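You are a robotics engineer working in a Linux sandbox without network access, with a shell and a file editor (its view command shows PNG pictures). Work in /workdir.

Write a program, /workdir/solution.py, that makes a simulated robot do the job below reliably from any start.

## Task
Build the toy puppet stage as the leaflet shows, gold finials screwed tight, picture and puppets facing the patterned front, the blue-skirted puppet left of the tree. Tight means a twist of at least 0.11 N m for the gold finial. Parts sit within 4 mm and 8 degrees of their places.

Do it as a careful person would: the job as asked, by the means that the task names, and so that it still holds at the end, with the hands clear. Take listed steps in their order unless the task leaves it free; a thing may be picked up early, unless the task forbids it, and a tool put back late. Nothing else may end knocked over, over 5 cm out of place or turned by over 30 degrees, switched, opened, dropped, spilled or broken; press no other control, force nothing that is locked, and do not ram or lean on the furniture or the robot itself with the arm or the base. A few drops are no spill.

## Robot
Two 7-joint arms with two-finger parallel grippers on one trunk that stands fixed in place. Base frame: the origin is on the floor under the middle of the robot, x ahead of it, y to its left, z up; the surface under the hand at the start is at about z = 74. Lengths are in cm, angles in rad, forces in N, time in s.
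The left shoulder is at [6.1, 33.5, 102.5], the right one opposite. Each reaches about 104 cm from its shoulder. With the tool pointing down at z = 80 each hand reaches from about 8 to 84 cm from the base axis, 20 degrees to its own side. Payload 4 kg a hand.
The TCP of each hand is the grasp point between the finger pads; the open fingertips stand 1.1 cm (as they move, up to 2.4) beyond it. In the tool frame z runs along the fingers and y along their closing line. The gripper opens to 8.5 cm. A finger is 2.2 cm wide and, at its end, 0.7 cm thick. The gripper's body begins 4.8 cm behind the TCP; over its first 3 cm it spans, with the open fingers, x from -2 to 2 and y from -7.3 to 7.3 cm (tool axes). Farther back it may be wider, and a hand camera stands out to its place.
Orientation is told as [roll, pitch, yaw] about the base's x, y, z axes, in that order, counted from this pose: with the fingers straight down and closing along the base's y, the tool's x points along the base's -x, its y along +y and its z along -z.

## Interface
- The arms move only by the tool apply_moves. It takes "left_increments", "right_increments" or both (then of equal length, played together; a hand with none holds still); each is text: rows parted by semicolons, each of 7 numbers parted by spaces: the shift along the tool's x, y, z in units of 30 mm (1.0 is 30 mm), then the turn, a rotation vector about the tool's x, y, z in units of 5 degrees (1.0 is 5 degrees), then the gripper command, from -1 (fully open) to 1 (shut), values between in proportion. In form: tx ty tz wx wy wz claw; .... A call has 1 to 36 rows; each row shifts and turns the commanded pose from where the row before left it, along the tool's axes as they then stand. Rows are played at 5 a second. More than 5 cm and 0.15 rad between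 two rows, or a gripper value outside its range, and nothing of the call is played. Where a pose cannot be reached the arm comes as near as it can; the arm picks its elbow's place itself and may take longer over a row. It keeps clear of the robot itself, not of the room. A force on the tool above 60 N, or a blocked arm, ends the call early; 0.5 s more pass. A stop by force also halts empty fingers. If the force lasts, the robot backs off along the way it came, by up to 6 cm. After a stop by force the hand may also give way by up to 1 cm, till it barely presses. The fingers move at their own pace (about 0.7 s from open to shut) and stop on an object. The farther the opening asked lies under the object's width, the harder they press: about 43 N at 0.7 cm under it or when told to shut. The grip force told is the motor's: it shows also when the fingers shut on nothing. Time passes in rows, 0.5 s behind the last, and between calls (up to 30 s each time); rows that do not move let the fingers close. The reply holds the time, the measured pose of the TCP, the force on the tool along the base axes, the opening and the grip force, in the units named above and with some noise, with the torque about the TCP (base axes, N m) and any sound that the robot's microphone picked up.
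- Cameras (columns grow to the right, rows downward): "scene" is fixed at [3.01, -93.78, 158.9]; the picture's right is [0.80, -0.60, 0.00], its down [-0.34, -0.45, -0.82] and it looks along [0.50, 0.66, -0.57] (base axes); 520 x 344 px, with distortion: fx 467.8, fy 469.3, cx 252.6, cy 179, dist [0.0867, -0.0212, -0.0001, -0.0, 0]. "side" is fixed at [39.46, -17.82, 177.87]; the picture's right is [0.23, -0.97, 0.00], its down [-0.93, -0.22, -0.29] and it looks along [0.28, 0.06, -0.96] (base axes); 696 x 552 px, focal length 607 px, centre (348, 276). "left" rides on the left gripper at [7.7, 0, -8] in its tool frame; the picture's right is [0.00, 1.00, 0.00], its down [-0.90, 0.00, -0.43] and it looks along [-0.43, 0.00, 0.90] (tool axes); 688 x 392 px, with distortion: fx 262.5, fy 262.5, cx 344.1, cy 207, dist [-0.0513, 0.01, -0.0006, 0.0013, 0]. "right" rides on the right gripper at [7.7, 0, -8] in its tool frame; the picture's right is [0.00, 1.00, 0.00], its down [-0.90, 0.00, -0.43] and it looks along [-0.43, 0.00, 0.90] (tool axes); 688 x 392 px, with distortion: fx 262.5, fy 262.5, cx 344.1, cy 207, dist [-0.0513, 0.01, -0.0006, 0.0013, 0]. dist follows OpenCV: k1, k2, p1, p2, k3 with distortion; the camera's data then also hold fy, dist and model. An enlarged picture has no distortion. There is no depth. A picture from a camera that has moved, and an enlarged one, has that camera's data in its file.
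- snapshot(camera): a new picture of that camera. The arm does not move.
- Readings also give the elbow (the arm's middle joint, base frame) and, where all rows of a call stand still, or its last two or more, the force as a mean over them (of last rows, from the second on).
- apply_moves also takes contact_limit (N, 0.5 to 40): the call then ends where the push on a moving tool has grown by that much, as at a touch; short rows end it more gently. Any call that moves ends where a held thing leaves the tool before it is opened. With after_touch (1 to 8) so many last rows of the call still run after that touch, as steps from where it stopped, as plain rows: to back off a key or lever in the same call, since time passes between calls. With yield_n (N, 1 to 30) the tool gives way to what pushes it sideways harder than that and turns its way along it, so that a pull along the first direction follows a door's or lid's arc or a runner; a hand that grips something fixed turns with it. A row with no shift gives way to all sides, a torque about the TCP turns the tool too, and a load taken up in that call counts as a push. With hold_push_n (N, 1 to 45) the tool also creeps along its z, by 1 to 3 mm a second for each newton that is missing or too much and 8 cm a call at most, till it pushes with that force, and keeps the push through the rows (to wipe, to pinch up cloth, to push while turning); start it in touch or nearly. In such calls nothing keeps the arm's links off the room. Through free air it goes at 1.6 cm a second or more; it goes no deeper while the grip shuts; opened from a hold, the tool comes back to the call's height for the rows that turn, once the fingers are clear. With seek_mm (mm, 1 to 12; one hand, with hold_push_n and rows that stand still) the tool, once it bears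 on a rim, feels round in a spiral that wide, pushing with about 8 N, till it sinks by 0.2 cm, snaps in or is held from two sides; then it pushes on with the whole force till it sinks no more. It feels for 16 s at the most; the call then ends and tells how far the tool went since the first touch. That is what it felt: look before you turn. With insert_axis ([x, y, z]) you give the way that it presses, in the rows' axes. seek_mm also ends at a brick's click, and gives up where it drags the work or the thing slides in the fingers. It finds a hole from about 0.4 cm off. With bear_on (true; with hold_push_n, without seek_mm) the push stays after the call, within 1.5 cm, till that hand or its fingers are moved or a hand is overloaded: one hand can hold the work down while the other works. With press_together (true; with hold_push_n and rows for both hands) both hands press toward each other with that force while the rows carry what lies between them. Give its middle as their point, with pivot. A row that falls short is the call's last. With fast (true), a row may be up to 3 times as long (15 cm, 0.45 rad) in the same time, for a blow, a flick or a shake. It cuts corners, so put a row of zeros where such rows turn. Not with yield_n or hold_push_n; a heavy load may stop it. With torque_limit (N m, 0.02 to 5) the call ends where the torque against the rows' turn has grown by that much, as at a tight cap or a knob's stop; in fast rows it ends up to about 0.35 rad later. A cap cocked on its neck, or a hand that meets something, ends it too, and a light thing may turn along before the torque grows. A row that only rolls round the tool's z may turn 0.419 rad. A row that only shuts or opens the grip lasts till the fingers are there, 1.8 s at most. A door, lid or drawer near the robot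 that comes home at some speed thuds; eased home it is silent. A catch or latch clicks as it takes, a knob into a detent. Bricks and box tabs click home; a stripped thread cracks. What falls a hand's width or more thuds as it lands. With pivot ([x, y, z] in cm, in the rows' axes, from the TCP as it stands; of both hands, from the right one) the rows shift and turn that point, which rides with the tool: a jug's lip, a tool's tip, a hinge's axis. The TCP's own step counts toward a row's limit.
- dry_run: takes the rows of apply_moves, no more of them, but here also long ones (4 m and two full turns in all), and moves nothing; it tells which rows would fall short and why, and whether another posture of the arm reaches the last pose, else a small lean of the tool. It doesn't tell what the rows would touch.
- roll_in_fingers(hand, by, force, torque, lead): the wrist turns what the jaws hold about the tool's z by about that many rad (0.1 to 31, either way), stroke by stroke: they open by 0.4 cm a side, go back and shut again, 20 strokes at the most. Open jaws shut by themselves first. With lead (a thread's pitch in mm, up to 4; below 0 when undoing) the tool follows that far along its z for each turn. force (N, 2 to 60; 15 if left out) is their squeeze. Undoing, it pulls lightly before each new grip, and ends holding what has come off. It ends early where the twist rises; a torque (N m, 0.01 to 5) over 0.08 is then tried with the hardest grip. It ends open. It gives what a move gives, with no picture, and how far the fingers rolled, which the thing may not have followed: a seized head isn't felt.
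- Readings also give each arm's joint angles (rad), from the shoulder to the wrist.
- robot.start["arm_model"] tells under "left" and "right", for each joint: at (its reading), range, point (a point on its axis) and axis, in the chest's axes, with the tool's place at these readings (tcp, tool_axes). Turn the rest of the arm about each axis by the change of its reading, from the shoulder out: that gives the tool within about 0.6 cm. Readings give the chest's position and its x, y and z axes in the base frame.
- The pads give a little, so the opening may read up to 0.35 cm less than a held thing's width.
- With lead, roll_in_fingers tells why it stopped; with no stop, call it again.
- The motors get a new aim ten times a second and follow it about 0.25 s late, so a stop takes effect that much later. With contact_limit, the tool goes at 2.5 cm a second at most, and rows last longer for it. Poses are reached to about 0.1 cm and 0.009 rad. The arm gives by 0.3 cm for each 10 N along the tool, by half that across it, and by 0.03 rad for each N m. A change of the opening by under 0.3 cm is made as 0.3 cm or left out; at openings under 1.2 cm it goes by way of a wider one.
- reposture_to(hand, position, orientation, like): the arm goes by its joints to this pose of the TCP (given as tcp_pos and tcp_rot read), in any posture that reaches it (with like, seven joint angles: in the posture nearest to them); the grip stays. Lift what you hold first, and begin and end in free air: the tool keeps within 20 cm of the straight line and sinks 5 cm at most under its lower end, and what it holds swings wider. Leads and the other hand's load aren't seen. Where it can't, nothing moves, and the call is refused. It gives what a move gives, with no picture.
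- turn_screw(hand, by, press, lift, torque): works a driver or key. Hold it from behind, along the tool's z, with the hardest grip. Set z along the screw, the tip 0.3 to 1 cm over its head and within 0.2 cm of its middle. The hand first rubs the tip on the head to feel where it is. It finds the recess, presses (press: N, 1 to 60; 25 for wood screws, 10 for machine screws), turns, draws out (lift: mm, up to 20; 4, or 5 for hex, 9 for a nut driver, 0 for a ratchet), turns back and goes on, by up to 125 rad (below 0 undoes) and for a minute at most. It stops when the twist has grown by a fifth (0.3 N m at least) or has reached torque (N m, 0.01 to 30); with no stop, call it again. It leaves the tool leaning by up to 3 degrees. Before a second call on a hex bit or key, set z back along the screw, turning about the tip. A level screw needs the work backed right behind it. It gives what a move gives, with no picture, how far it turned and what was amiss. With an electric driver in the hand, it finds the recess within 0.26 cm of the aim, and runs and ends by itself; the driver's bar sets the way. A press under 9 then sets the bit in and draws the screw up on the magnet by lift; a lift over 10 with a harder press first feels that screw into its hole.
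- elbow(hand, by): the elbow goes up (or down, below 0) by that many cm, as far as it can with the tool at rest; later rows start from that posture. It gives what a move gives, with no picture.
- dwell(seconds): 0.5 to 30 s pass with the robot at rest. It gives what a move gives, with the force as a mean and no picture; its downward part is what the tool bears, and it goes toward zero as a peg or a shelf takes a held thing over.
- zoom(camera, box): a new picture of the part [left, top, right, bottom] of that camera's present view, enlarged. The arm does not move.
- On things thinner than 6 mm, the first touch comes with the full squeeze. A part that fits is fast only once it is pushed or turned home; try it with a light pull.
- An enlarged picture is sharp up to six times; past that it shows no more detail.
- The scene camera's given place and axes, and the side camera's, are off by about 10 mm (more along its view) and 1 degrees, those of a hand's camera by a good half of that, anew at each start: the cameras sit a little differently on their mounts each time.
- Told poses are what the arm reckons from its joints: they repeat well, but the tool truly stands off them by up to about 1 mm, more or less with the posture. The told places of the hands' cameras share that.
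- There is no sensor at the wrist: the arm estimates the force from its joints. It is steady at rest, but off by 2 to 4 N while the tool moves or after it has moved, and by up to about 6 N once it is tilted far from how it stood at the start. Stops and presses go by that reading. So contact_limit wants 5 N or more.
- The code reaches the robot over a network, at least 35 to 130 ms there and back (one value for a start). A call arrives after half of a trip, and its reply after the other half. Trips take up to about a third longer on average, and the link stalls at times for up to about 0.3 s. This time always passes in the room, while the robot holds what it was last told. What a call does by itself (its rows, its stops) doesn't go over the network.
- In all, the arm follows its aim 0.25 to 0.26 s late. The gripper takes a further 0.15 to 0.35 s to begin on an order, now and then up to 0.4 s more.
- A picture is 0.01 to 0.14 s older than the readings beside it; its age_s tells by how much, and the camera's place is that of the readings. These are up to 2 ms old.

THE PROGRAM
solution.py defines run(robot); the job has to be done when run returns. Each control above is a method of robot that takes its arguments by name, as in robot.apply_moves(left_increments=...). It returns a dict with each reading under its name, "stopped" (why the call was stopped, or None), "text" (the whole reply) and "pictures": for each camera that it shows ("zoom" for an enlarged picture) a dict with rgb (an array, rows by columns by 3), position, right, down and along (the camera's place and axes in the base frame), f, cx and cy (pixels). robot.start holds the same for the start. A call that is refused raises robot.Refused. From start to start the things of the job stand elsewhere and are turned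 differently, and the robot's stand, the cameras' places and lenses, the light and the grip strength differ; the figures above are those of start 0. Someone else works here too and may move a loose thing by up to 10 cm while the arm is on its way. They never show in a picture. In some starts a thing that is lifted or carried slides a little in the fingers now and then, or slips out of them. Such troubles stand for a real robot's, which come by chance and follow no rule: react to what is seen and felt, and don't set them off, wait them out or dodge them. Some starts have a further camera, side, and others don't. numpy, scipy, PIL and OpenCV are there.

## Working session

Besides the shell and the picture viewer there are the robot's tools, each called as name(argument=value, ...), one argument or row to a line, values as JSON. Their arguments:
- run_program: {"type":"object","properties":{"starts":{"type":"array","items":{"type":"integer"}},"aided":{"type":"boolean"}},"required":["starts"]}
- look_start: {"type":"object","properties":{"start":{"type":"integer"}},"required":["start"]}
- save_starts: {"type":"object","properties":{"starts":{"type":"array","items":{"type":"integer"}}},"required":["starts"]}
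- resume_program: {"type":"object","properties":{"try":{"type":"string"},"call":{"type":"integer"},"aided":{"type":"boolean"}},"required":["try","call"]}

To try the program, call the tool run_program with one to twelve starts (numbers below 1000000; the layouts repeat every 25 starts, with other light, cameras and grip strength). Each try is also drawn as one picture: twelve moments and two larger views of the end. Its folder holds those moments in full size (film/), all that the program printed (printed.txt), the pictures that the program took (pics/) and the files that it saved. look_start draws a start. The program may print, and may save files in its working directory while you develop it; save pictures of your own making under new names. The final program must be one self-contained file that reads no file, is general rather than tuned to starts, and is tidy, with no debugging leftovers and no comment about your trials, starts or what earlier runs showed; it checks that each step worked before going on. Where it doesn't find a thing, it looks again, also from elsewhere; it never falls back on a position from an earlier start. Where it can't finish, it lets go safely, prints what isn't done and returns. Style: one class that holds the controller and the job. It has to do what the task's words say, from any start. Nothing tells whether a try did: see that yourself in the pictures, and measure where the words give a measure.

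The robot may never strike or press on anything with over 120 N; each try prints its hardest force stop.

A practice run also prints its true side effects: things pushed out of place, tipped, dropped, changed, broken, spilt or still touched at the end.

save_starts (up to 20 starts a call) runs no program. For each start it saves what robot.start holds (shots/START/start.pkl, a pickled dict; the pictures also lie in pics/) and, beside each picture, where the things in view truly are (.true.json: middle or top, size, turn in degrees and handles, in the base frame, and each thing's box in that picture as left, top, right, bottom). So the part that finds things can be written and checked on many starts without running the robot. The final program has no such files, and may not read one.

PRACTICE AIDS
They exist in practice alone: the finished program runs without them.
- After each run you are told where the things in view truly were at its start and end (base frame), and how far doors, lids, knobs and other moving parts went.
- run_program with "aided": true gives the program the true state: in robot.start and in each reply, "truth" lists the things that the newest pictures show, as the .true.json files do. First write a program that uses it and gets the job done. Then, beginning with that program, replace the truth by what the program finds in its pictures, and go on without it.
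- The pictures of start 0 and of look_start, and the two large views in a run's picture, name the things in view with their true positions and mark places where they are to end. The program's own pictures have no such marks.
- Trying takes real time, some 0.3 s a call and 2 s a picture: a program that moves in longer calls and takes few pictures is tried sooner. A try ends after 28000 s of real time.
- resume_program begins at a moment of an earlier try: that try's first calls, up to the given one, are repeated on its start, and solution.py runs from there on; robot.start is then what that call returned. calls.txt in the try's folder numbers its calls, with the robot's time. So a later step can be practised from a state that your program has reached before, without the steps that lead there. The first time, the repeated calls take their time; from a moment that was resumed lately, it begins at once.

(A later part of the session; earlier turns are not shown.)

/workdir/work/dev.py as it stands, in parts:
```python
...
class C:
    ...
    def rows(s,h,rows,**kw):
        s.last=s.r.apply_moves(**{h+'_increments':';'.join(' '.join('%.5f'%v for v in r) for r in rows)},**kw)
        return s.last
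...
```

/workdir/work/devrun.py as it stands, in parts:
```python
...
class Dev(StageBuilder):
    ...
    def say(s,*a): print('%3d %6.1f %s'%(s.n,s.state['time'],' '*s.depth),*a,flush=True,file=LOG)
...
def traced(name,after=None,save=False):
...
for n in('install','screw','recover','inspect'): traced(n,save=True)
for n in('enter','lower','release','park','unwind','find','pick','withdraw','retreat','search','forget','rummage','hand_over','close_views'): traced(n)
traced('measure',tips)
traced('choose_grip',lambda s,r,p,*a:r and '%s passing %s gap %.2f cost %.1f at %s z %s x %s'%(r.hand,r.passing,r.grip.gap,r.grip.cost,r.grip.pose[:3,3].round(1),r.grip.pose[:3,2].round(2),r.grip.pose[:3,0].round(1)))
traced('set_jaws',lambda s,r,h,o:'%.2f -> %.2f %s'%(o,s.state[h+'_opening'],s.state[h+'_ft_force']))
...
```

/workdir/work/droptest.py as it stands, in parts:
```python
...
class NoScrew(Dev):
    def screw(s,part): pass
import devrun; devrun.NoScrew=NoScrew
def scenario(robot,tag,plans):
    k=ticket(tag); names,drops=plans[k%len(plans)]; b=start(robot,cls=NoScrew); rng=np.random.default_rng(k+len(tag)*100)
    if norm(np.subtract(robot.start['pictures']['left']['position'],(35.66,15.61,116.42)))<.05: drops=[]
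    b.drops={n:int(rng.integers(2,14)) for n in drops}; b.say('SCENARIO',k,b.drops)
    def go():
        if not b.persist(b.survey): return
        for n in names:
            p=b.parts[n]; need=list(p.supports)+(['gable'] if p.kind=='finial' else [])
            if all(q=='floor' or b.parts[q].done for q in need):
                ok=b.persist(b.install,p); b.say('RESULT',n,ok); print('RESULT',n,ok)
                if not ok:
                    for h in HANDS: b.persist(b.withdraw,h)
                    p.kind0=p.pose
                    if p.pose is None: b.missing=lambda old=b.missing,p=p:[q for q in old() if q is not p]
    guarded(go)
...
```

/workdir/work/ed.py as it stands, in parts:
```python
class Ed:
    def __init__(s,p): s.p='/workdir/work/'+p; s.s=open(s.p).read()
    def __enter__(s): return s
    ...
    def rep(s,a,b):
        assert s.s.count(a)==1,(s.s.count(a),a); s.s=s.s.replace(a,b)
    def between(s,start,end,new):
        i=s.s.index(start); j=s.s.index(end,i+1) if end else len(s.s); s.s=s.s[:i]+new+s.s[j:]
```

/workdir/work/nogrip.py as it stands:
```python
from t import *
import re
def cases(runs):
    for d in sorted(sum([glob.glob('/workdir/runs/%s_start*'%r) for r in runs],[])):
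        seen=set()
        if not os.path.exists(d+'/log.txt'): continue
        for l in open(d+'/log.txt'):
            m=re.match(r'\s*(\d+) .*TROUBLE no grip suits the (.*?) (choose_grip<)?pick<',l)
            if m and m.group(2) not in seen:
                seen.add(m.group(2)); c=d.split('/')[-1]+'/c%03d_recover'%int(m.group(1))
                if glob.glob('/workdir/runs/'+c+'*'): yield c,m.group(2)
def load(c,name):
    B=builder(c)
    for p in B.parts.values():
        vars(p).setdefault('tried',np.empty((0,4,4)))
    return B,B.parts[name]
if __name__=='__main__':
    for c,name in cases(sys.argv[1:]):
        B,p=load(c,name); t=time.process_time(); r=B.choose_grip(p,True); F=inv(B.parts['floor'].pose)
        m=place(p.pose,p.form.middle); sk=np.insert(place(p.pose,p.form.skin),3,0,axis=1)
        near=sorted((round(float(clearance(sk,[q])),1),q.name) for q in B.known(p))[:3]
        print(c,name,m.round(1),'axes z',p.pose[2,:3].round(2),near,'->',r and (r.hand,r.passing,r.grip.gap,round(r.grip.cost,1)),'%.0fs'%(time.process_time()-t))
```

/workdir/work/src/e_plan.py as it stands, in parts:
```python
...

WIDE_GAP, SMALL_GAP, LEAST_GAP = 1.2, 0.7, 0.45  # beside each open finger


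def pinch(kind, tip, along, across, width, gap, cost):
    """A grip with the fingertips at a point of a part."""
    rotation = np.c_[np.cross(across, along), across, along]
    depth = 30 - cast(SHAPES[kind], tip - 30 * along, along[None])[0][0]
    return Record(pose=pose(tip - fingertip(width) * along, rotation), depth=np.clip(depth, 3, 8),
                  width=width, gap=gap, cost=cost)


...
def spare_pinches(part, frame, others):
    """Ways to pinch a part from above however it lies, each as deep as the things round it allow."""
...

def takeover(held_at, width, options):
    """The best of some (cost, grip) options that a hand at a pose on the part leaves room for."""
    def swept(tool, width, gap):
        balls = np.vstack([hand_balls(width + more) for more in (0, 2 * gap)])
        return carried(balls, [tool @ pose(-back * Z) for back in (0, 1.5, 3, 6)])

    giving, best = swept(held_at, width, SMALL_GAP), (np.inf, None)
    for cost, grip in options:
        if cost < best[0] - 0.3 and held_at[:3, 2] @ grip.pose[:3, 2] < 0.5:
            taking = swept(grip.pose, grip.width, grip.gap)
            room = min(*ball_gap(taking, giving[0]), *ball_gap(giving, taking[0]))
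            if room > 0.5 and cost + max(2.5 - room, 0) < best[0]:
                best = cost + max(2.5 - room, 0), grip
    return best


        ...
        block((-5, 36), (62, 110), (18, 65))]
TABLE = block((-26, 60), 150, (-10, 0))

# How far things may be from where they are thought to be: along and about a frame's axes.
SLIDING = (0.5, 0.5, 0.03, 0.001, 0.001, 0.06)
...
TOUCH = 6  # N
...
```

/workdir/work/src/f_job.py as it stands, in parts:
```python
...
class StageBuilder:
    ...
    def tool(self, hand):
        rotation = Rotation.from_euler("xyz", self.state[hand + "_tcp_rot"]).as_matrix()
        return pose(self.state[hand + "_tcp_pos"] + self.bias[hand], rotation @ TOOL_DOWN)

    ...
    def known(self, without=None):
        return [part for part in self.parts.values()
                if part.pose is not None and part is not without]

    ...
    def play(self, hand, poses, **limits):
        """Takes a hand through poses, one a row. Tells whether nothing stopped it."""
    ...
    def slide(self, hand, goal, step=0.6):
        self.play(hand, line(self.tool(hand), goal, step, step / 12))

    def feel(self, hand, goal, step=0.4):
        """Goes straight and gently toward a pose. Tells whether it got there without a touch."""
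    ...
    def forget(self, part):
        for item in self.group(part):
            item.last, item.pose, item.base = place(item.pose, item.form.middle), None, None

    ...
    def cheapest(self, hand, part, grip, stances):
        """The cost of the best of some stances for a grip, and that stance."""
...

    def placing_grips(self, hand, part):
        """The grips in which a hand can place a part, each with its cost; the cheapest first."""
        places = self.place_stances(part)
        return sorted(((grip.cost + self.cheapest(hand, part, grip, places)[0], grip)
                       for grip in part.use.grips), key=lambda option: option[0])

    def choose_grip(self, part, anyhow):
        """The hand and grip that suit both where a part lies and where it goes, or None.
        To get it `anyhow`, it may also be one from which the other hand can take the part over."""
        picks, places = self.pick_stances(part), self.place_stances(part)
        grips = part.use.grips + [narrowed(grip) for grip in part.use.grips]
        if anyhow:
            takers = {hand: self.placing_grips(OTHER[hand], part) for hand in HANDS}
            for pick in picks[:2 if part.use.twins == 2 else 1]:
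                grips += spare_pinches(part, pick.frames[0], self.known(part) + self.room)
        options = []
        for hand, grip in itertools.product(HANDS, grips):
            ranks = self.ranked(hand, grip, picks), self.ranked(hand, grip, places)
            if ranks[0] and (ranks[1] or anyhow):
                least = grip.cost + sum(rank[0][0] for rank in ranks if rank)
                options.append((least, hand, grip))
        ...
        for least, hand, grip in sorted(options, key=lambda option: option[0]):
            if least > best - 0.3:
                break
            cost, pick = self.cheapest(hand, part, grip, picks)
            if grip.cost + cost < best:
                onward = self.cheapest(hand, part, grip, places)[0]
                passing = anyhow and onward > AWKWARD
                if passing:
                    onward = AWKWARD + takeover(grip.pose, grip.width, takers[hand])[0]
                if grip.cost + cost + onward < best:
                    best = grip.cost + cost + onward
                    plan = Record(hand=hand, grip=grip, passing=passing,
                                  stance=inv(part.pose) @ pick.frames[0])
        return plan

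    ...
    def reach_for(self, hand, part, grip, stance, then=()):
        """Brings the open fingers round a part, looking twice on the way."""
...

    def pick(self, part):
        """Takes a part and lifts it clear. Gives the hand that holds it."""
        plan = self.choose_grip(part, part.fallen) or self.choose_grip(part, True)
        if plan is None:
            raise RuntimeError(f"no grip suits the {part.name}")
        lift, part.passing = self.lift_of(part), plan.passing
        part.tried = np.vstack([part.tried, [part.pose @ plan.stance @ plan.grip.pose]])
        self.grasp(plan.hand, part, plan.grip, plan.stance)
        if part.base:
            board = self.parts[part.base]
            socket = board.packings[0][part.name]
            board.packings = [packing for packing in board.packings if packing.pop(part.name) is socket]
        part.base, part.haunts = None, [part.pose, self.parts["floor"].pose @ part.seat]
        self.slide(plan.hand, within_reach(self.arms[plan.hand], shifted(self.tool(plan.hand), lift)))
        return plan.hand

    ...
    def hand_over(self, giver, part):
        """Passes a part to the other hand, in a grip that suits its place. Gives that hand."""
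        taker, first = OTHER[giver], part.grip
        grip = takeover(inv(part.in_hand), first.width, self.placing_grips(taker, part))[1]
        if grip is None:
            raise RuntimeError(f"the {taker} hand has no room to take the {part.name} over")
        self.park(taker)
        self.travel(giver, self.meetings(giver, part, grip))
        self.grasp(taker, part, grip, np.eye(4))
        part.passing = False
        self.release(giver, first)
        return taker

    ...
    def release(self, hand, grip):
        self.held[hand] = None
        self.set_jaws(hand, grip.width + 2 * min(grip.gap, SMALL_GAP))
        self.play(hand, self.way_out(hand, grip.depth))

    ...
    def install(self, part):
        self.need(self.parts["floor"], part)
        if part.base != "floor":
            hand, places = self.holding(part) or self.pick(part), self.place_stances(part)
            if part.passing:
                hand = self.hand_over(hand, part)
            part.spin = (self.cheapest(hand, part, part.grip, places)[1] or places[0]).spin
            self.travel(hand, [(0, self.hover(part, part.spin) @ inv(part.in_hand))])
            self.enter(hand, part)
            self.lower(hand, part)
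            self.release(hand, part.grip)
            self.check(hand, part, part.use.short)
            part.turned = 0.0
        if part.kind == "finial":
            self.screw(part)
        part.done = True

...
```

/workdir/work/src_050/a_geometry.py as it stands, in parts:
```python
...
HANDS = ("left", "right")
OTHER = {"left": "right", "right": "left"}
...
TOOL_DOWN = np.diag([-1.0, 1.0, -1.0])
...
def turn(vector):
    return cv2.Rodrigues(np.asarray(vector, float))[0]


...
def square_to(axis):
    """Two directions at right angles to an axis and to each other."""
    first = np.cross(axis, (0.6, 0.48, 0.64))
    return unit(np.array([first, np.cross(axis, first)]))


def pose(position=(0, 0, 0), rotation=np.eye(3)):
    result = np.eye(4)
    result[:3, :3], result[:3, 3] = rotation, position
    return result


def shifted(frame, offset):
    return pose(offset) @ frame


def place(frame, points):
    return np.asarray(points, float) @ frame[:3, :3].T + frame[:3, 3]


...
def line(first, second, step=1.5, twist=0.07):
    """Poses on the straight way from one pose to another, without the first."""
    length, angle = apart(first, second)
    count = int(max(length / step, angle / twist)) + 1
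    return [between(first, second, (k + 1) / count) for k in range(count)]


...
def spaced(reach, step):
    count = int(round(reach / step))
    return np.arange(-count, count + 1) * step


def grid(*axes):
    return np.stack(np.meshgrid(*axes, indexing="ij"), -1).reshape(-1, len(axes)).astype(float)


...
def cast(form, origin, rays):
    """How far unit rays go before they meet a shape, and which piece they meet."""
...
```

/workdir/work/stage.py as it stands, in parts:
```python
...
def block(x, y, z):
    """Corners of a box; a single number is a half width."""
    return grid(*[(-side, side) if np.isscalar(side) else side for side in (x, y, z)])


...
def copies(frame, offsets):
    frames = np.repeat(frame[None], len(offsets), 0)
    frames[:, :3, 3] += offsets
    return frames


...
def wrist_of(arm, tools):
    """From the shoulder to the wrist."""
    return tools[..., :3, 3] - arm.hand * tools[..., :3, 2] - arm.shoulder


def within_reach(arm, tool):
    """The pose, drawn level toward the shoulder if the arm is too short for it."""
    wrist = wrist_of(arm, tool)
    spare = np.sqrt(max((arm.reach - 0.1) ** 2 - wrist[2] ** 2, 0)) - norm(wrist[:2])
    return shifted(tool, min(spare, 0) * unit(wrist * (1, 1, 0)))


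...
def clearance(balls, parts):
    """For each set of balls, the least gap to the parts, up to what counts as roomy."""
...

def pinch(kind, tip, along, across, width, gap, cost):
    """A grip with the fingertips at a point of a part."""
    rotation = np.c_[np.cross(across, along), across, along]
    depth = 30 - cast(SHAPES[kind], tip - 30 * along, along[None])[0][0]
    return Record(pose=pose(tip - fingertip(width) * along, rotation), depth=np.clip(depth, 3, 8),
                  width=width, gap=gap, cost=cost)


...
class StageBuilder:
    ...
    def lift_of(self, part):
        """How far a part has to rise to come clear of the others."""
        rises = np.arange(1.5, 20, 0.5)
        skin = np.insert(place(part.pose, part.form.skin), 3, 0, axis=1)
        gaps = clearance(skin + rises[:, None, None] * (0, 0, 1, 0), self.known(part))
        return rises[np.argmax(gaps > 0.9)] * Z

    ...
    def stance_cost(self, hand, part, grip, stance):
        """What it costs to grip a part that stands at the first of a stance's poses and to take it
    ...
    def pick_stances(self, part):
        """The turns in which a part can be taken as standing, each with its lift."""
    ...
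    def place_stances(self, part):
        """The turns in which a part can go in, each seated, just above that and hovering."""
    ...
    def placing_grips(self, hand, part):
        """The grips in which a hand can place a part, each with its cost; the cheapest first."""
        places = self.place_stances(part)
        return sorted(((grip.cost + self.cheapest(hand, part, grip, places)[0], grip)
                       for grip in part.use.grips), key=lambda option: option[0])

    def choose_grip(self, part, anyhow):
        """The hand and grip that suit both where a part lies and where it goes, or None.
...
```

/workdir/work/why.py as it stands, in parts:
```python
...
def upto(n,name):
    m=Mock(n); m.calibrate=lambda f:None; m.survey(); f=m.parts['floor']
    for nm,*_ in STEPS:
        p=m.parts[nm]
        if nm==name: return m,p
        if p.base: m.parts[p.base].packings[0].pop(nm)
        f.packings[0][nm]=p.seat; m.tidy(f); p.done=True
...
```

```bash
cd /workdir/work; grep -n "def square_to" -A6 src/a_geometry.py; grep -n "^def cast" -A22 src/a_geometry.py; grep -n "^def line" -A8 src/a_geometry.py; cat > /tmp/e2.py <<'EOF'
import sys; sys.path.insert(0,'/workdir/work')
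from ed import Ed
with Ed('src/e_plan.py') as e:
    e.rep('''def takeover(held_at''','''def presses(part):
    """Ways to hold the shut fingertips a little over a high spot near a part's middle."""
    down, grips = -part.pose[2, :3], []
    offsets = grid(spaced(3, 0.5), spaced(3, 0.5)) @ square_to(down)
    starts = part.form.middle + offsets - 30 * down
    depths = np.array([cast(part.form, start, down[None])[0][0] for start in starts])
    best = np.argmin(depths + 0.6 * norm(offsets, axis=1))
    for yaw, tilt in grid(np.arange(12) * np.pi / 6, spaced(0.6, 0.3)):
        across = turn(yaw * down) @ square_to(down)[0]
        grips.append(pinch(part.kind, starts[best] + (depths[best] - STANDOFF) * down,
                           turn(tilt * across) @ down, across, 0, 0, 3 * abs(tilt)))
    return grips


def takeover(held_at''')
    e.rep('''# beside each open finger
''','''# beside each open finger
STANDOFF = 1.5  # under fingertips that are about to press on something
''')
with Ed('src/f_job.py') as e:
    e.rep('''    def pick(self, part):
''','''    def choose_drag(self, part):
        """The hand, its press on a part and the shift that best take that part into the open."""
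        skin, stances = np.insert(place(part.pose, part.form.skin) + 0.4 * Z, 3, 0, axis=1), []
        for azimuth in np.arange(16) * np.pi / 8:
            shifts = np.outer(np.arange(8), turn(azimuth * Z) @ X)
            gaps = clearance(skin + np.insert(shifts[1:, None], 3, 0, axis=2), self.known(part))
            if skin[:, 0].min() + shifts[-1, 0] > TABLE_FRONT:
                stances.append(Record(cost=20 * max(-gaps.min(), 0) - gaps.sum(), gap=0,
                                      frames=[part.pose, *copies(part.pose, shifts - STANDOFF * Z)]))
        options = [(grip.cost + cost, hand, grip, stance.frames[-1][:3, 3] - stance.frames[1][:3, 3])
                   for hand, grip in itertools.product(HANDS, presses(part))
                   for cost, stance in [self.cheapest(hand, part, grip, stances)] if stance]
        if not options:
            raise RuntimeError(f"neither hand can get at the {part.name}")
        return min(options, key=lambda option: option[0])[1:]

    def drag(self, part):
        """Draws a fallen part out of a tight spot, under the shut fingertips."""
        hand, grip, shift = self.choose_drag(part)
        goal = self.reach_for(hand, part, grip, np.eye(4))
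        self.forget(part)
        self.feel(hand, shifted(goal, -(STANDOFF + 0.3) * Z), 0.2)
        self.play(hand, line(self.tool(hand), shifted(self.tool(hand), shift), 0.4), hold_push_n=TOUCH)
        self.slide(hand, within_reach(self.arms[hand], shifted(self.tool(hand), 5 * Z)))

    def pick(self, part):
''')
    e.rep('''        if plan is None:
            raise RuntimeError(f"no grip suits the {part.name}")
''','''        if plan is None:
            if part.fallen and spare_pinches(part, part.pose, self.room):
                self.drag(part)
            raise RuntimeError(f"no grip suited the {part.name}")
''')
EOF
python /tmp/e2.py; grep -n "TABLE_Z" src/b_kit.py src/a_geometry.py
```

```text
45:def square_to(axis):
46-    """Two directions at right angles to an axis and to each other."""
47-    first = np.cross(axis, (0.6, 0.48, 0.64))
48-    return unit(np.array([first, np.cross(axis, first)]))
49-
50-
51-def pose(position=(0, 0, 0), rotation=np.eye(3)):
181:def cast(form, origin, rays):
182-    """How far unit rays go before they meet a shape, and which piece they meet."""
183-    slope = rays @ form.faces[:, :3].T + 1e-12
184-    reach = -(form.faces[:, :3] @ origin + form.faces[:, 3]) / slope
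185-    enter = np.maximum.reduceat(np.where(slope < 0, reach, -np.inf), form.starts, axis=1)
186-    leave = np.minimum.reduceat(np.where(slope > 0, reach, np.inf), form.starts, axis=1)
187-    enter[(enter > leave) | (enter < 0)] = np.inf
188-    return enter.min(1), enter.argmin(1)
189-
190-
191-def distance(form, points):
192-    """A close lower bound of the points' distances from a shape."""
193-    heights = points @ form.faces[:, :3].T + form.faces[:, 3]
194-    by_faces = np.maximum.reduceat(heights, form.starts, axis=1)
195-    outside = np.maximum(form.low - points[:, None], points[:, None] - form.high)
196-    by_boxes = norm(np.maximum(outside, 0), axis=2)
197-    return np.where(by_faces > 0, np.maximum(by_faces, by_boxes), by_faces).min(1)
198-
199-
200-# log(red / green), log(green / blue) and log(brightness) against the table: means, spreads
201-COLOURS = {
202-    "red": ((0.75, 0.08, -0.45), (0.22, 0.18, 0.6)),
203-    "gold": ((0.17, 0.67, -0.2), (0.08, 0.22, 0.6)),
83:def line(first, second, step=1.5, twist=0.07):
84-    """Poses on the straight way from one pose to another, without the first."""
85-    length, angle = apart(first, second)
86-    count = int(max(length / step, angle / twist)) + 1
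87-    return [between(first, second, (k + 1) / count) for k in range(count)]
88-
89-
90-def heading(frame):
91-    return np.arctan2(frame[1, 0] - frame[0, 1], frame[0, 0] + frame[1, 1])
src/a_geometry.py:24:TABLE_Z = 74.0
```

```bash
cd /workdir/work; export OMP_NUM_THREADS=1 OPENBLAS_NUM_THREADS=1; cat > /tmp/e3.py <<'EOF'
import sys; sys.path.insert(0,'/workdir/work')
from ed import Ed
with Ed('src/e_plan.py') as e:
    e.rep('''TABLE = block((-26, 60), 150, (-10, 0))
''','''TABLE = block((-26, 60), 150, (-10, 0))
TABLE_FRONT = 44  # the least x at which a thing lies safely on the table
''')
EOF
python /tmp/e3.py; sh mk.sh; sed -i 's/TROUBLE no grip suits the/TROUBLE no grip suite?s?d? the/' nogrip.py; cat >> nogrip.py <<'EOF'
        if not r:
            t=time.process_time(); print('     open grips',len(spare_pinches(p,p.pose,B.room)),end=' ')
            try:
                h,g,sh=B.choose_drag(p); T=p.pose@g.pose; print(h,'tool',T[:3,3].round(1),T[:3,2].round(2),'shift',sh.round(1),'gaps',[round(float(clearance(sk+np.r_[sh*k/7+.4*Z,0],B.known(p))),1) for k in range(8)],'%.0fs'%(time.process_time()-t),end=' ')
                p.pose=shifted(p.pose,sh); r=B.choose_grip(p,True); print('then',r and (r.hand,r.passing))
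            except RuntimeError as e: print(e)
EOF
python nogrip.py 039 050
```

```text
039_start301/c500_recover right trestle [ 56.3 -41.3  73.4] axes z [ 0.58  0.81 -0.02] [(-0.9, 'figure holder'), (0.8, 'red puppet'), (2.5, 'tree')] -> None 4s
     open grips 0 neither hand can get at the right trestle
039_start302/c642_recover blue puppet [ 56.1 -43.9  75.2] axes z [ 0.77 -0.64 -0.06] [(0.2, 'figure holder'), (2.4, 'red puppet'), (4.0, 'backdrop')] -> None 1s
     open grips 45 right tool [ 56.1 -43.9  79.9] [-0. -0. -1.] shift [-6.5  2.7  0. ] gaps [0.2, 1.2, 2.2, 3.2, 4.0, 4.0, 4.0, 4.0] 4s then ('right', True)
039_start306/c391_recover right trestle [62.6  7.1 75.9] axes z [0.33 0.84 0.44] [(-0.0, 'post holder'), (0.2, 'floor'), (4.0, 'backdrop')] -> None 2s
     open grips 40 left tool [64.1  9.1 82.4] [-0. -0. -1.] shift [-7.  0.  0.] gaps [0.2, 0.5, 0.8, 1.0, 1.5, 1.9, 2.3, 2.7] 1s then ('left', np.False_)
039_start307/c566_recover tree [ 58.9 -16.9  76.2] axes z [-0.52 -0.79 -0.32] [(0.0, 'floor'), (0.5, 'right trestle'), (1.0, 'trunk')] -> None 3s
     open grips 72 neither hand can get at the tree
039_start308/c536_recover trunk [ 50.7 -26.1  75.5] axes z [-0.72  0.    0.7 ] [(2.8, 'figure holder'), (4.0, 'backdrop'), (4.0, 'blue puppet')] -> ('right', np.False_, 0.7, np.float64(5.3)) 18s
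039_start314/c444_recover right trestle [ 85.7 -15.8  76.9] axes z [ 0.47 -0.11 -0.88] [(-0.0, 'leaflet'), (4.0, 'backdrop'), (4.0, 'blue puppet')] -> None 2s
     open grips 31 neither hand can get at the right trestle
039_start323/c251_recover gable [60.2 -2.7 76.7] axes z [ 0.01 -0.    1.  ] [(0.4, 'floor'), (4.0, 'backdrop'), (4.0, 'blue puppet')] -> ('right', np.False_, 1.2, 1.8) 1s
050_start700/c322_recover backdrop [80.7 20.6 73.7] axes z [ 1.    0.09 -0.02] [(-0.6, 'post holder'), (0.8, 'left trestle'), (1.5, 'right trestle')] -> None 5s
     open grips 0 neither hand can get at the backdrop
050_start701/c219_recover backdrop [ 61.6 -44.2  76.7] axes z [ 1.    0.01 -0.01] [(-0.0, 'tree'), (0.1, 'figure holder'), (0.3, 'blue puppet')] -> None 11s
     open grips 0 right tool [ 61.6 -44.2  81. ] [ 0.  0. -1.] shift [ 0. -7.  0.] gaps [-0.1, -0.1, -0.2, -0.2, 0.1, 0.2, 0.1, 0.1] 5s then None
050_start702/c197_recover backdrop [ 52.3 -31.   76.8] axes z [ 1.   -0.    0.03] [(0.1, 'floor'), (0.3, 'figure holder'), (1.2, 'gable')] -> None 14s
     open grips 0 right tool [ 52.3 -31.   81.1] [ 0.  0. -1.] shift [4.9 4.9 0. ] gaps [0.5, 0.5, 0.5, 0.5, 0.5, 0.5, 0.5, 0.5] 1s then None
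050_start704/c232_recover backdrop [82.2 15.8 73.6] axes z [1.   0.08 0.01] [(-0.2, 'post holder'), (0.8, 'left trestle'), (1.4, 'right trestle')] -> None 4s
     open grips 0 neither hand can get at the backdrop
050_start706/c191_recover backdrop [ 64.7 -49.2  77. ] axes z [ 1.   -0.    0.02] [(-0.2, 'blue puppet'), (-0.2, 'red puppet'), (-0.2, 'tree')] -> None 2s
     open grips 0 right tool [ 64.7 -49.2  81.3] [ 0.  0. -1.] shift [ 0. -7.  0.] gaps [-0.2, -0.2, -0.2, -0.2, -0.1, -0.1, 0.0, 0.1] 4s then None
050_start710/c182_recover backdrop [78.4 22.8 73.7] axes z [ 1.   -0.06 -0.01] [(-0.3, 'post holder'), (1.5, 'right trestle'), (1.6, 'left trestle')] -> None 10s
     open grips 0 neither hand can get at the backdrop
050_start720/c202_recover backdrop [76.3 12.5 73.4] axes z [ 0.99 -0.1   0.05] [(-0.5, 'post holder'), (0.7, 'left trestle'), (1.7, 'right trestle')] -> None 2s
     open grips 0 neither hand can get at the backdrop
```

```bash
cd /workdir/work; export OMP_NUM_THREADS=1 OPENBLAS_NUM_THREADS=1; cat > /tmp/e4.py <<'EOF'
import sys; sys.path.insert(0,'/workdir/work')
from ed import Ed
with Ed('src/e_plan.py') as e:
    e.between("def presses(part):","def takeover(",'''def presses(part):
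    """Ways to hold the shut fingertips a little over a part; high spots near its middle first."""
    down, level = -part.pose[2, :3], square_to(part.pose[2, :3])
    offsets = grid(spaced(3, 0.75), spaced(3, 0.75)) @ level
    starts = part.form.middle + offsets - 30 * down
    depths = np.array([cast(part.form, start, down[None])[0][0] for start in starts])
    for k in np.argsort(depths + 0.6 * norm(offsets, axis=1))[:min(np.isfinite(depths).sum(), 12)]:
        tip = starts[k] + (depths[k] - STANDOFF) * down
        yield [pinch(part.kind, tip, turn(tilt * across) @ down, across, 0, 0, 3 * abs(tilt))
               for across in (turn(yaw * down) @ level[0] for yaw in np.arange(12) * np.pi / 6)
               for tilt in spaced(0.6, 0.3)]


''')
with Ed('src/f_job.py') as e:
    e.between("        options = [(grip.cost + cost, hand, grip, stance.frames[-1]","    def drag(self",'''        for grips in presses(part):
            options = [(grip.cost + cost, hand, grip, stance.shift)
                       for hand, grip in itertools.product(HANDS, grips)
                       for cost, stance in [self.cheapest(hand, part, grip, stances)] if stance]
            if options:
                return min(options, key=lambda option: option[0])[1:]
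        raise RuntimeError(f"neither hand can get at the {part.name}")

''')
    e.rep('''            if skin[:, 0].min() + shifts[-1, 0] > TABLE_FRONT:
                stances.append(Record(cost=20 * max(-gaps.min(), 0) - gaps.sum(), gap=0,
''','''            if skin[:, 0].min() + shifts[-1, 0] > TABLE_FRONT and gaps.min() > -0.3:
                stances.append(Record(cost=-gaps.sum(), gap=0, shift=shifts[-1],
''')
EOF
python /tmp/e4.py; sh mk.sh; python nogrip.py 039
```

```text
039_start301/c500_recover right trestle [ 56.3 -41.3  73.4] axes z [ 0.58  0.81 -0.02] [(-0.9, 'figure holder'), (0.8, 'red puppet'), (2.5, 'tree')] -> None 4s
     open grips 0 neither hand can get at the right trestle
039_start302/c642_recover blue puppet [ 56.1 -43.9  75.2] axes z [ 0.77 -0.64 -0.06] [(0.2, 'figure holder'), (2.4, 'red puppet'), (4.0, 'backdrop')] -> None 1s
     open grips 45 right tool [ 56.1 -43.9  79.9] [-0. -0. -1.] shift [-6.5  2.7  0. ] gaps [0.2, 1.2, 2.2, 3.2, 4.0, 4.0, 4.0, 4.0] 3s then ('right', True)
039_start306/c391_recover right trestle [62.6  7.1 75.9] axes z [0.33 0.84 0.44] [(-0.0, 'post holder'), (0.2, 'floor'), (4.0, 'backdrop')] -> None 2s
     open grips 40 left tool [64.2  8.8 82.3] [-0. -0. -1.] shift [-7.  0.  0.] gaps [0.2, 0.5, 0.8, 1.0, 1.5, 1.9, 2.3, 2.7] 1s then ('left', np.False_)
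039_start307/c566_recover tree [ 58.9 -16.9  76.2] axes z [-0.52 -0.79 -0.32] [(0.0, 'floor'), (0.5, 'right trestle'), (1.0, 'trunk')] -> None 3s
     open grips 72 left tool [ 59.2 -16.7  82.3] [ 0.29 -0.03 -0.96] shift [-7.  0.  0.] gaps [0.1, 1.0, 1.8, 2.7, 3.6, 4.0, 4.0, 4.0] 8s then ('right', True)
039_start308/c536_recover trunk [ 50.7 -26.1  75.5] axes z [-0.72  0.    0.7 ] [(2.8, 'figure holder'), (4.0, 'backdrop'), (4.0, 'blue puppet')] -> ('right', np.False_, 0.7, np.float64(5.3)) 19s
039_start314/c444_recover right trestle [ 85.7 -15.8  76.9] axes z [ 0.47 -0.11 -0.88] [(-0.0, 'leaflet'), (4.0, 'backdrop'), (4.0, 'blue puppet')] -> None 2s
     open grips 31 neither hand can get at the right trestle
039_start323/c251_recover gable [60.2 -2.7 76.7] axes z [ 0.01 -0.    1.  ] [(0.4, 'floor'), (4.0, 'backdrop'), (4.0, 'blue puppet')] -> ('right', np.False_, 1.2, 1.8) 1s
```

```bash
cd /workdir/work; export OMP_NUM_THREADS=1 OPENBLAS_NUM_THREADS=1; python why.py 1063:backdrop 1066:backdrop 12:backdrop; cat > /tmp/w.py <<'EOF'
import sys; sys.path.insert(0,'/workdir/work')
from why import *
for n in (1063,1066):
    m,p=upto(n,'backdrop'); picks=m.pick_stances(p); print(n,p.pose[:3,3].round(1),m.lift_of(p),m.arms['right'].shoulder,m.arms['right'].reach,m.arms['right'].hand)
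    G=p.use.grips+spare_pinches(p,p.pose,m.known(p)+m.room); rows=[]
    for g in G:
        for st in picks:
            T=np.array(st.frames)@g.pose; sp=norm(wrist_of(m.arms['right'],T),axis=1).max()
            if sp<m.arms['right'].reach:
                c=m.stance_cost('right',p,g,st)
                rows.append((c,sp,g.pose[:3,3].round(1),g.pose[:3,2].round(2),g.pose[:3,0].round(1),st.cost,g))
    rows.sort(key=lambda r:r[0]); print(len(rows))
    tk=m.placing_grips('left',p); print('takers',[(round(c,1),g.pose[:3,3].round(1).tolist()) for c,g in tk[:4]], sum(c<99 for c,g in tk))
    for r in rows[:6]: print(r[:-1],takeover(r[-1].pose,.5,tk)[0], m.cheapest('right',p,r[-1],m.place_stances(p))[0])
EOF
python /tmp/w.py
```

```text
backdrop at [ 76.5 -47.3  74.4] 2.0 2 in reach
   right 5.8 [ 0.   9.8 11.6] [ 0.    0.5  -0.87] [-0.   0.9  0.5] ['111 own 0.99 right post 4.00', '111 own 0.69 left post -0.42']
   right 5.8 [ 0.   9.8 11.6] [ 0.    0.5  -0.87] [ 0.  -0.9 -0.5] ['111 own -0.45 right post 4.00', '111 own -0.45 left post -0.42']
    floor 0.0 -0.0 -0 | leaflet 18.6 0.1 0 | post holder 7.2 26.7 25 | figure holder 8.8 -35.5 11 | gable -12.6 2.9 -10 | trunk -14.2 -27.2 -14 | right finial -20.8 21.3 26 | left finial -18.5 37.8 20
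backdrop at [ 77.4 -44.2  74.4] 7.0 0 in reach
    floor 0.0 0.0 -0 | leaflet 13.3 3.1 3 | post holder 1.9 33.0 -3 | figure holder 9.0 -33.1 16 | gable -12.1 12.1 -7 | trunk -16.3 -23.3 1 | right finial -11.9 37.8 -1 | left finial -14.3 43.2 -31
backdrop at [ 76.4 -47.5  74.4] -3.0 18 in reach
   right 2.7 [ 0.   3.3 11.3] [ 0.    0.34 -0.94] [-0.   0.9  0.3] ['111 own 1.14 right post 4.00', '111 own 0.69 right post 4.00']
   right 2.7 [ 0.   3.3 11.3] [ 0.    0.34 -0.94] [ 0.  -0.9 -0.3] ['111 own 1.14 right post 4.00', '111 own 0.69 right post 2.28']
   right 5.0 [ 0.   7.8 11.6] [ 0.    0.5  -0.87] [-0.   0.9  0.5] ['111 own 0.99 right post 4.00', '111 own 0.69 left post 1.58']
   right 5.0 [ 0.   7.8 11.6] [ 0.    0.5  -0.87] [ 0.  -0.9 -0.5] ['111 own -0.45 right post 4.00', '111 own -0.45 left post 1.58']
    floor 0.0 -0.0 -0 | post holder 7.2 31.6 13 | figure holder 8.5 -35.3 6 | gable -11.4 12.1 -23 | trunk -15.1 -27.9 -18 | right finial -11.9 26.6 -20 | left finial -12.1 42.8 37 | leaflet 14.8 2.7 -5
1063 [ 76.5 -47.3  74.4] [0. 0. 3.] [  5.99 -33.   102.47] 73.00424299034896 30.95000461688187
917
takers [(np.float64(inf), [0.0, -1.1, 14.2]), (np.float64(inf), [0.0, -1.1, 14.2]), (np.float64(inf), [0.0, -1.0, 14.0]), (np.float64(inf), [0.0, -1.0, 14.0])] 0
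(np.float64(0.0), np.float64(69.25286055891817), array([ 0., -1., 14.]), array([ 0.  , -0.77, -0.64]), array([ 0. , -0.6,  0.8]), 6.0) inf inf
(np.float64(0.0), np.float64(69.39180696846192), array([ 0. , -0.8, 13.8]), array([ 0.  , -0.64, -0.77]), array([ 0. , -0.8,  0.6]), 6.0) inf inf
(np.float64(0.0), np.float64(69.80278463681096), array([ 0. , -0.6, 13.7]), array([ 0.  , -0.5 , -0.87]), array([ 0. ,  0.9, -0.5]), 6.0) inf inf
(np.float64(0.0), np.float64(69.80278463681096), array([ 0. , -0.6, 13.7]), array([ 0.  , -0.5 , -0.87]), array([ 0. , -0.9,  0.5]), 6.0) inf inf
(np.float64(0.0), np.float64(70.46870319747723), array([ 0. , -0.4, 13.6]), array([ 0.  , -0.34, -0.94]), array([ 0. ,  0.9, -0.3]), 6.0) inf inf
(np.float64(0.0), np.float64(70.46870319747723), array([ 0. , -0.4, 13.6]), array([ 0.  , -0.34, -0.94]), array([ 0. , -0.9,  0.3]), 6.0) inf inf
1066 [ 77.4 -44.2  74.4] [0. 0. 3.] [  6.   -33.01 102.48] 73.00787941807572 30.950015744614433
888
takers [(np.float64(inf), [0.0, -1.1, 14.2]), (np.float64(inf), [0.0, -1.1, 14.2]), (np.float64(inf), [0.0, -1.0, 14.0]), (np.float64(inf), [0.0, -1.0, 14.0])] 0
(np.float64(0.0), np.float64(70.18281401806955), array([ 0., -1., 14.]), array([ 0.  , -0.77, -0.64]), array([ 0. , -0.6,  0.8]), 0.0) inf inf
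(np.float64(0.0), np.float64(68.5004058393691), array([ 0., -1., 14.]), array([ 0.  , -0.77, -0.64]), array([ 0. , -0.6,  0.8]), 6.0) inf inf
(np.float64(0.0), np.float64(70.66477832070987), array([ 0. , -0.8, 13.8]), array([ 0.  , -0.64, -0.77]), array([ 0. , -0.8,  0.6]), 0.0) inf inf
(np.float64(0.0), np.float64(68.81136144203396), array([ 0. , -0.8, 13.8]), array([ 0.  , -0.64, -0.77]), array([ 0. , -0.8,  0.6]), 6.0) inf inf
(np.float64(0.0), np.float64(71.40203379527225), array([ 0. , -0.6, 13.7]), array([ 0.  , -0.5 , -0.87]), array([ 0. ,  0.9, -0.5]), 0.0) inf inf
(np.float64(0.0), np.float64(69.42127497197909), array([ 0. , -0.6, 13.7]), array([ 0.  , -0.5 , -0.87]), array([ 0. ,  0.9, -0.5]), 6.0) inf inf
```

```bash
cd /workdir/work; export OMP_NUM_THREADS=1 OPENBLAS_NUM_THREADS=1; sed -n 1,44p src/a_geometry.py; cat > /tmp/e5.py <<'EOF'
import sys; sys.path.insert(0,'/workdir/work')
from ed import Ed
with Ed('src/f_job.py') as e:
    e.between("    def placing_grips(self","    def choose_grip(self",'''    def taking_grips(self, part):
        """For each hand, the grips in which it may take a part over, with their costs: those in
        which it can place the part, and those from below that let the other hand take it back."""
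        places, below = self.place_stances(part), spare_pinches(part, pose(rotation=TOOL_DOWN), [])
        placing = {hand: by_cost((grip.cost + self.cheapest(hand, part, grip, places)[0], grip)
                                 for grip in part.use.grips) for hand in HANDS}
        return {hand: by_cost(placing[hand] + [
            (AWKWARD + grip.cost + takeover(grip.pose, grip.width, placing[OTHER[hand]])[0], grip)
            for grip in below]) for hand in HANDS}

''')
    e.rep("takers = {hand: self.placing_grips(OTHER[hand], part) for hand in HANDS}","takers = self.taking_grips(part)")
    e.rep("takeover(grip.pose, grip.width, takers[hand])[0]","takeover(grip.pose, grip.width, takers[OTHER[hand]])[0]")
    e.rep("self.placing_grips(taker, part))[1]","self.taking_grips(part)[taker])[1]")
    e.rep('''"""Passes a part to the other hand, in a grip that suits its place. Gives that hand."""''','''"""Passes a part to the other hand, for the sake of a better grip. Gives that hand."""''')
    e.rep('''        part.passing = False
        self.release(giver, first)''','''        part.passing = not self.cheapest(taker, part, grip, self.place_stances(part))[1]
        self.release(giver, first)''')
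    e.rep("            if part.passing:\n                hand = self.hand_over","            while part.passing:\n                hand = self.hand_over")
EOF
python /tmp/e5.py; grep -n "key=lambda" src/*.py
```

```text
"""Builds the toy puppet stage in the order of its leaflet.

Every part is modelled as a few coloured convex pieces. A colour template finds a part in the
hand cameras' pictures and a fit of its outline measures it. While one hand holds a part over
its place, the other looks at both from two sides, so that only their offset has to be right.

Lengths are in cm. Poses are 4 x 4 matrices. A part's x points to its back, y to the left, z up.
"""
import contextlib
import itertools
from types import SimpleNamespace as Record

import cv2
import numpy as np
from numpy.linalg import inv, norm
from scipy.spatial import ConvexHull
from scipy.spatial.transform import Rotation

HANDS = ("left", "right")
OTHER = {"left": "right", "right": "left"}
SIDE = {"left": 1, "right": -1}
X, Y, Z = np.eye(3)
TOOL_DOWN = np.diag([-1.0, 1.0, -1.0])
TABLE_Z = 74.0


# ---------------------------------------------------------------------------------- poses

def turn(vector):
    return cv2.Rodrigues(np.asarray(vector, float))[0]


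def turn_of(matrix):
    sine = (matrix[[2, 0, 1], [1, 2, 0]] - matrix[[1, 2, 0], [2, 0, 1]]) / 2
    cosine = (np.trace(matrix[:3, :3]) - 1) / 2
    if cosine < -0.99:
        return Rotation.from_matrix(matrix[:3, :3]).as_rotvec()
    return unit(sine) * np.arctan2(norm(sine), cosine)


def unit(vectors):
    return vectors / (norm(vectors, axis=-1, keepdims=True) + 1e-12)


src/c_seeing.py:142:                   key=lambda entry: -entry[0])[:3]
src/c_seeing.py:150:    return max(found, key=lambda entry: entry[0])
src/c_seeing.py:189:    options.sort(key=lambda option: -option[0])
src/f_job.py:171:        for cost, turning, vias in sorted(options, key=lambda option: option[0]):
src/f_job.py:273:        ends = (easiest(arm, goal) for _, goal in sorted(goals, key=lambda entry: entry[0]))
src/f_job.py:382:        return sorted(found, key=lambda guess: -guess.score)
src/f_job.py:435:        for middle, guess in sorted(guesses, key=lambda entry: -entry[1].score - 2 * odds(entry[0])):
src/f_job.py:447:                       key=lambda hand: norm(self.arms[hand].shoulder - middle))
src/f_job.py:479:            found.sort(key=lambda guess: -guess.merit)
src/f_job.py:483:        best = max(found, key=lambda guess: guess.merit)
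src/f_job.py:501:            for part in sorted(parts, key=lambda part: -part.form.radius):
src/f_job.py:524:        _, board.pose, best = max(options, key=lambda option: option[0])
src/f_job.py:525:        board.packings.sort(key=lambda packing: packing is not best)
src/f_job.py:563:                                               key=lambda frame: -frame[1, 3])):
src/f_job.py:627:        return sorted(found, key=lambda entry: entry[0])
src/f_job.py:686:        for least, hand, grip in sorted(options, key=lambda option: option[0]):
src/f_job.py:720:            vars(part).update(vars(max(leans, key=lambda guess: guess.score)))
src/f_job.py:775:                return min(options, key=lambda option: option[0])[1:]
src/f_job.py:1006:        return min(options, key=lambda option: option[0])[1]
src/f_job.py:1047:            for cost, hand, grip, stances in sorted(options, key=lambda option: option[0]):
src/f_job.py:1184:        for hand in sorted(HANDS, key=lambda hand: self.held[hand] is not None):
```

```bash
cd /workdir/work; export OMP_NUM_THREADS=1 OPENBLAS_NUM_THREADS=1; cat > /tmp/e6.py <<'EOF'
import sys,re; sys.path.insert(0,'/workdir/work')
from ed import Ed
with Ed('src/e_plan.py') as e:
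    e.rep('''def pinch(kind, tip''','''def by_cost(options):
    """Some tuples that each begin with a cost, the cheapest first."""
    return sorted(options, key=lambda option: option[0])


def pinch(kind, tip''')
s=open('src/f_job.py').read()
s=re.sub(r'sorted\((\w+), key=lambda (option|entry): \2\[0\]\)',r'by_cost(\1)',s)
s=re.sub(r'min\((\w+), key=lambda (option|entry): \2\[0\]\)',r'by_cost(\1)[0]',s)
open('src/f_job.py','w').write(s)
EOF
python /tmp/e6.py; sh mk.sh; grep -n by_cost stage.py; awk 'length>104' stage.py; (python mock.py "[1063]" v > o1.txt 2>&1 &); python mock.py "[1066]" v > o2.txt 2>&1; sleep 5; grep -v watch o1.txt o2.txt
```

```text
925:def by_cost(options):
1325:        for cost, turning, vias in by_cost(options):
1427:        ends = (easiest(arm, goal) for _, goal in by_cost(goals))
1781:        return by_cost(found)
1818:        placing = {hand: by_cost((grip.cost + self.cheapest(hand, part, grip, places)[0], grip)
1820:        return {hand: by_cost(placing[hand] + [
1840:        for least, hand, grip in by_cost(options):
1929:                return by_cost(options)[0][1:]
2160:        return by_cost(options)[0][1]
2201:            for cost, hand, grip, stances in by_cost(options):
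o1.txt:   NOTE backdrop True True 1.2
o1.txt:   NOTE right trestle True False 0.7
o1.txt:right post    left  cost  0.0 at [-0.5  0.  10. ] z [ 0.71 -0.   -0.71] cam [-0.7  0.  -0.7]  0.0s
o1.txt:left post     left  cost  0.0 at [ 0.5  0.  10. ] z [ 0.71 -0.   -0.71] cam [ 0.7 -0.   0.7]  0.0s
o1.txt:backdrop      right cost  2.0 at [ 0.  -0.6 13.7] z [ 0.   -0.5  -0.87] cam [ 0.  -0.9  0.5]  14.2s
o1.txt:gable         right cost  1.3 at [ 0.  -0.3  4.6] z [ 0.    0.34 -0.94] cam [0.  0.9 0.3]  0.0s
o1.txt:right finial  right cost  0.0 at [0.  0.  2.9] z [ 0.  0. -1.] cam [-1. -0.  0.]  0.4s
o1.txt:      stroke right n 31 z [ 0.  0. -1.] 0.2s
o1.txt:left finial   left  cost  2.0 at [0.9 0.  3. ] z [-0.5   0.   -0.87] cam [-0.9  0.   0.5]  1.1s
o1.txt:      stroke left n 16 z [ 0.5   0.   -0.87] 0.3s
o1.txt:right trestle left  cost  3.6 at [0.  1.4 2.8] z [-0.   -0.77 -0.64] cam [ 0.  -0.6  0.8]  4.9s
o1.txt:left trestle  left  cost  0.0 at [0.  0.  3.1] z [ 0.  0. -1.] cam [-1. -0.  0.]  0.1s
o1.txt:trunk         right cost  0.0 at [-0.2  0.   1.5] z [ 0.14  0.   -0.99] cam [-0.  1.  0.]  0.1s
o1.txt:tree          right cost  0.0 at [0.  0.  6.2] z [ 0.  0. -1.] cam [0. 1. 0.]  0.0s
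o1.txt:blue puppet   right cost  0.0 at [0.  0.  7.8] z [ 0.  0. -1.] cam [-1. -0.  0.]  0.0s
o1.txt:red puppet    right cost  0.0 at [0.  0.  7.8] z [ 0.  0. -1.] cam [1. 0. 0.]  0.0s
o1.txt:1063 sim 1181 s, calls 441 pics 280 cpu 55 strain 2.6 elbows 12 reps 0 12  
o2.txt:   NOTE backdrop True True 1.2
o2.txt:right post    left  cost  0.0 at [-0.5  0.  10. ] z [ 0.71 -0.   -0.71] cam [-0.7  0.  -0.7]  0.0s
o2.txt:left post     left  cost  0.0 at [ 0.5  0.  10. ] z [ 0.71 -0.   -0.71] cam [ 0.7 -0.   0.7]  0.0s
o2.txt:backdrop      right cost  2.0 at [ 0.  -0.6 13.7] z [ 0.   -0.5  -0.87] cam [-0.   0.9 -0.5]  13.6s
o2.txt:gable         right cost  2.0 at [ 0.  -0.5  4.6] z [ 0.    0.5  -0.87] cam [0.  0.9 0.5]  0.0s
o2.txt:right finial  right cost  2.0 at [0.9 0.  3. ] z [-0.5   0.   -0.87] cam [-0.9  0.   0.5]  0.6s
o2.txt:      stroke right n 31 z [ 0.  0. -1.] 0.2s
o2.txt:left finial   left  cost  2.0 at [0.9 0.  3. ] z [-0.5   0.   -0.87] cam [-0.9  0.   0.5]  1.0s
o2.txt:      stroke left n 16 z [ 0.5   0.   -0.87] 0.3s
o2.txt:right trestle left  cost  2.0 at [-0.6  0.   3.3] z [ 0.5  -0.   -0.87] cam [ 0.9 -0.   0.5]  0.1s
o2.txt:left trestle  left  cost  1.0 at [-0.3  0.   3.3] z [ 0.26 -0.   -0.97] cam [-1.   0.  -0.3]  0.1s
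o2.txt:trunk         right cost  0.0 at [-0.2  0.   1.5] z [ 0.14 -0.   -0.99] cam [0. 1. 0.]  0.2s
o2.txt:tree          right cost  0.0 at [0.  0.  6.2] z [ 0.  0. -1.] cam [0. 1. 0.]  0.0s
o2.txt:blue puppet   right cost  0.0 at [0.  0.  7.8] z [ 0.  0. -1.] cam [-1. -0.  0.]  0.0s
o2.txt:red puppet    right cost  0.0 at [0.  0.  7.8] z [ 0.  0. -1.] cam [1. 0. 0.]  0.0s
o2.txt:1066 sim 1387 s, calls 446 pics 289 cpu 53 strain 3.3 elbows 11 reps 13 12  
```

```bash
cd /workdir/work; export OMP_NUM_THREADS=1 OPENBLAS_NUM_THREADS=1; python - <<'EOF'
s=open('droptest.py').read()
s=s.replace('''    def screw(s,part): pass
''','''    def screw(s,part): pass
    def choose_grip(s,part,anyhow):
        force=vars(s).setdefault('force',{})
        if part.fallen and force.get(part.name,0)>0: force[part.name]-=1; s.say('FORCED no grip'); return None
        return super().choose_grip(part,anyhow)
''').replace("b.drops={n:int(rng.integers(2,14)) for n in drops}","b.force={n[1:]:2 for n in drops if n[0]=='*'}; b.drops={n.strip('*'):int(rng.integers(2,14)) for n in drops}")
open('droptest.py','w').write(s)
s=open('devrun.py').read()
s=s.replace("'rummage','hand_over','close_views'","'rummage','hand_over','close_views','drag'").replace("traced('measure',tips)","traced('measure',tips)\ntraced('choose_drag',lambda s,r,p:'%s at %s z %s shift %s'%(r[0],(p.pose@r[1].pose)[:3,3].round(1),(p.pose@r[1].pose)[:3,2].round(2),r[2].round(1)))")
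open('devrun.py','w').write(s)
EOF
cat > ../solution.py <<'EOF'
import sys; sys.path.insert(0,'/workdir/work')
from droptest import *
def run(robot):
    scenario(robot,'dr2',[(LATE[:7],['backdrop','*trunk']),(LATE,['*right trestle','*tree','*blue puppet']),(LATE[:7],['backdrop','left trestle']),(LATE,['*right post','*left trestle','red puppet'])])
EOF
(python mock.py "range(0,6)" > o1.txt 2>&1 &); python mock.py "range(6,11)" > o2.txt 2>&1; sleep 15; cat o1.txt o2.txt; cp -r src src_051
```

```text
0 sim 1124 s, calls 429 pics 280 cpu 27 strain 2.6 elbows 6 reps 0 12  
1 sim 1366 s, calls 432 pics 286 cpu 31 strain 3.4 elbows 14 reps 13 12  
2 sim 1145 s, calls 423 pics 275 cpu 27 strain 2.6 elbows 10 reps 2 12  
3 sim 1398 s, calls 428 pics 277 cpu 30 strain 2.9 elbows 15 reps 16 12  
4 sim 1188 s, calls 429 pics 275 cpu 27 strain 2.5 elbows 10 reps 3 12  
6 sim 1443 s, calls 427 pics 284 cpu 29 strain 2.5 elbows 10 reps 21 12  
7 sim 1293 s, calls 421 pics 279 cpu 25 strain 3.4 elbows 14 reps 12 12  
8 sim 1326 s, calls 428 pics 276 cpu 28 strain 2.6 elbows 7 reps 13 12  
9 sim 1381 s, calls 426 pics 282 cpu 25 strain 2.5 elbows 10 reps 17 12  
10 sim 1181 s, calls 429 pics 277 cpu 29 strain 3.3 elbows 19 reps 0 12  
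```

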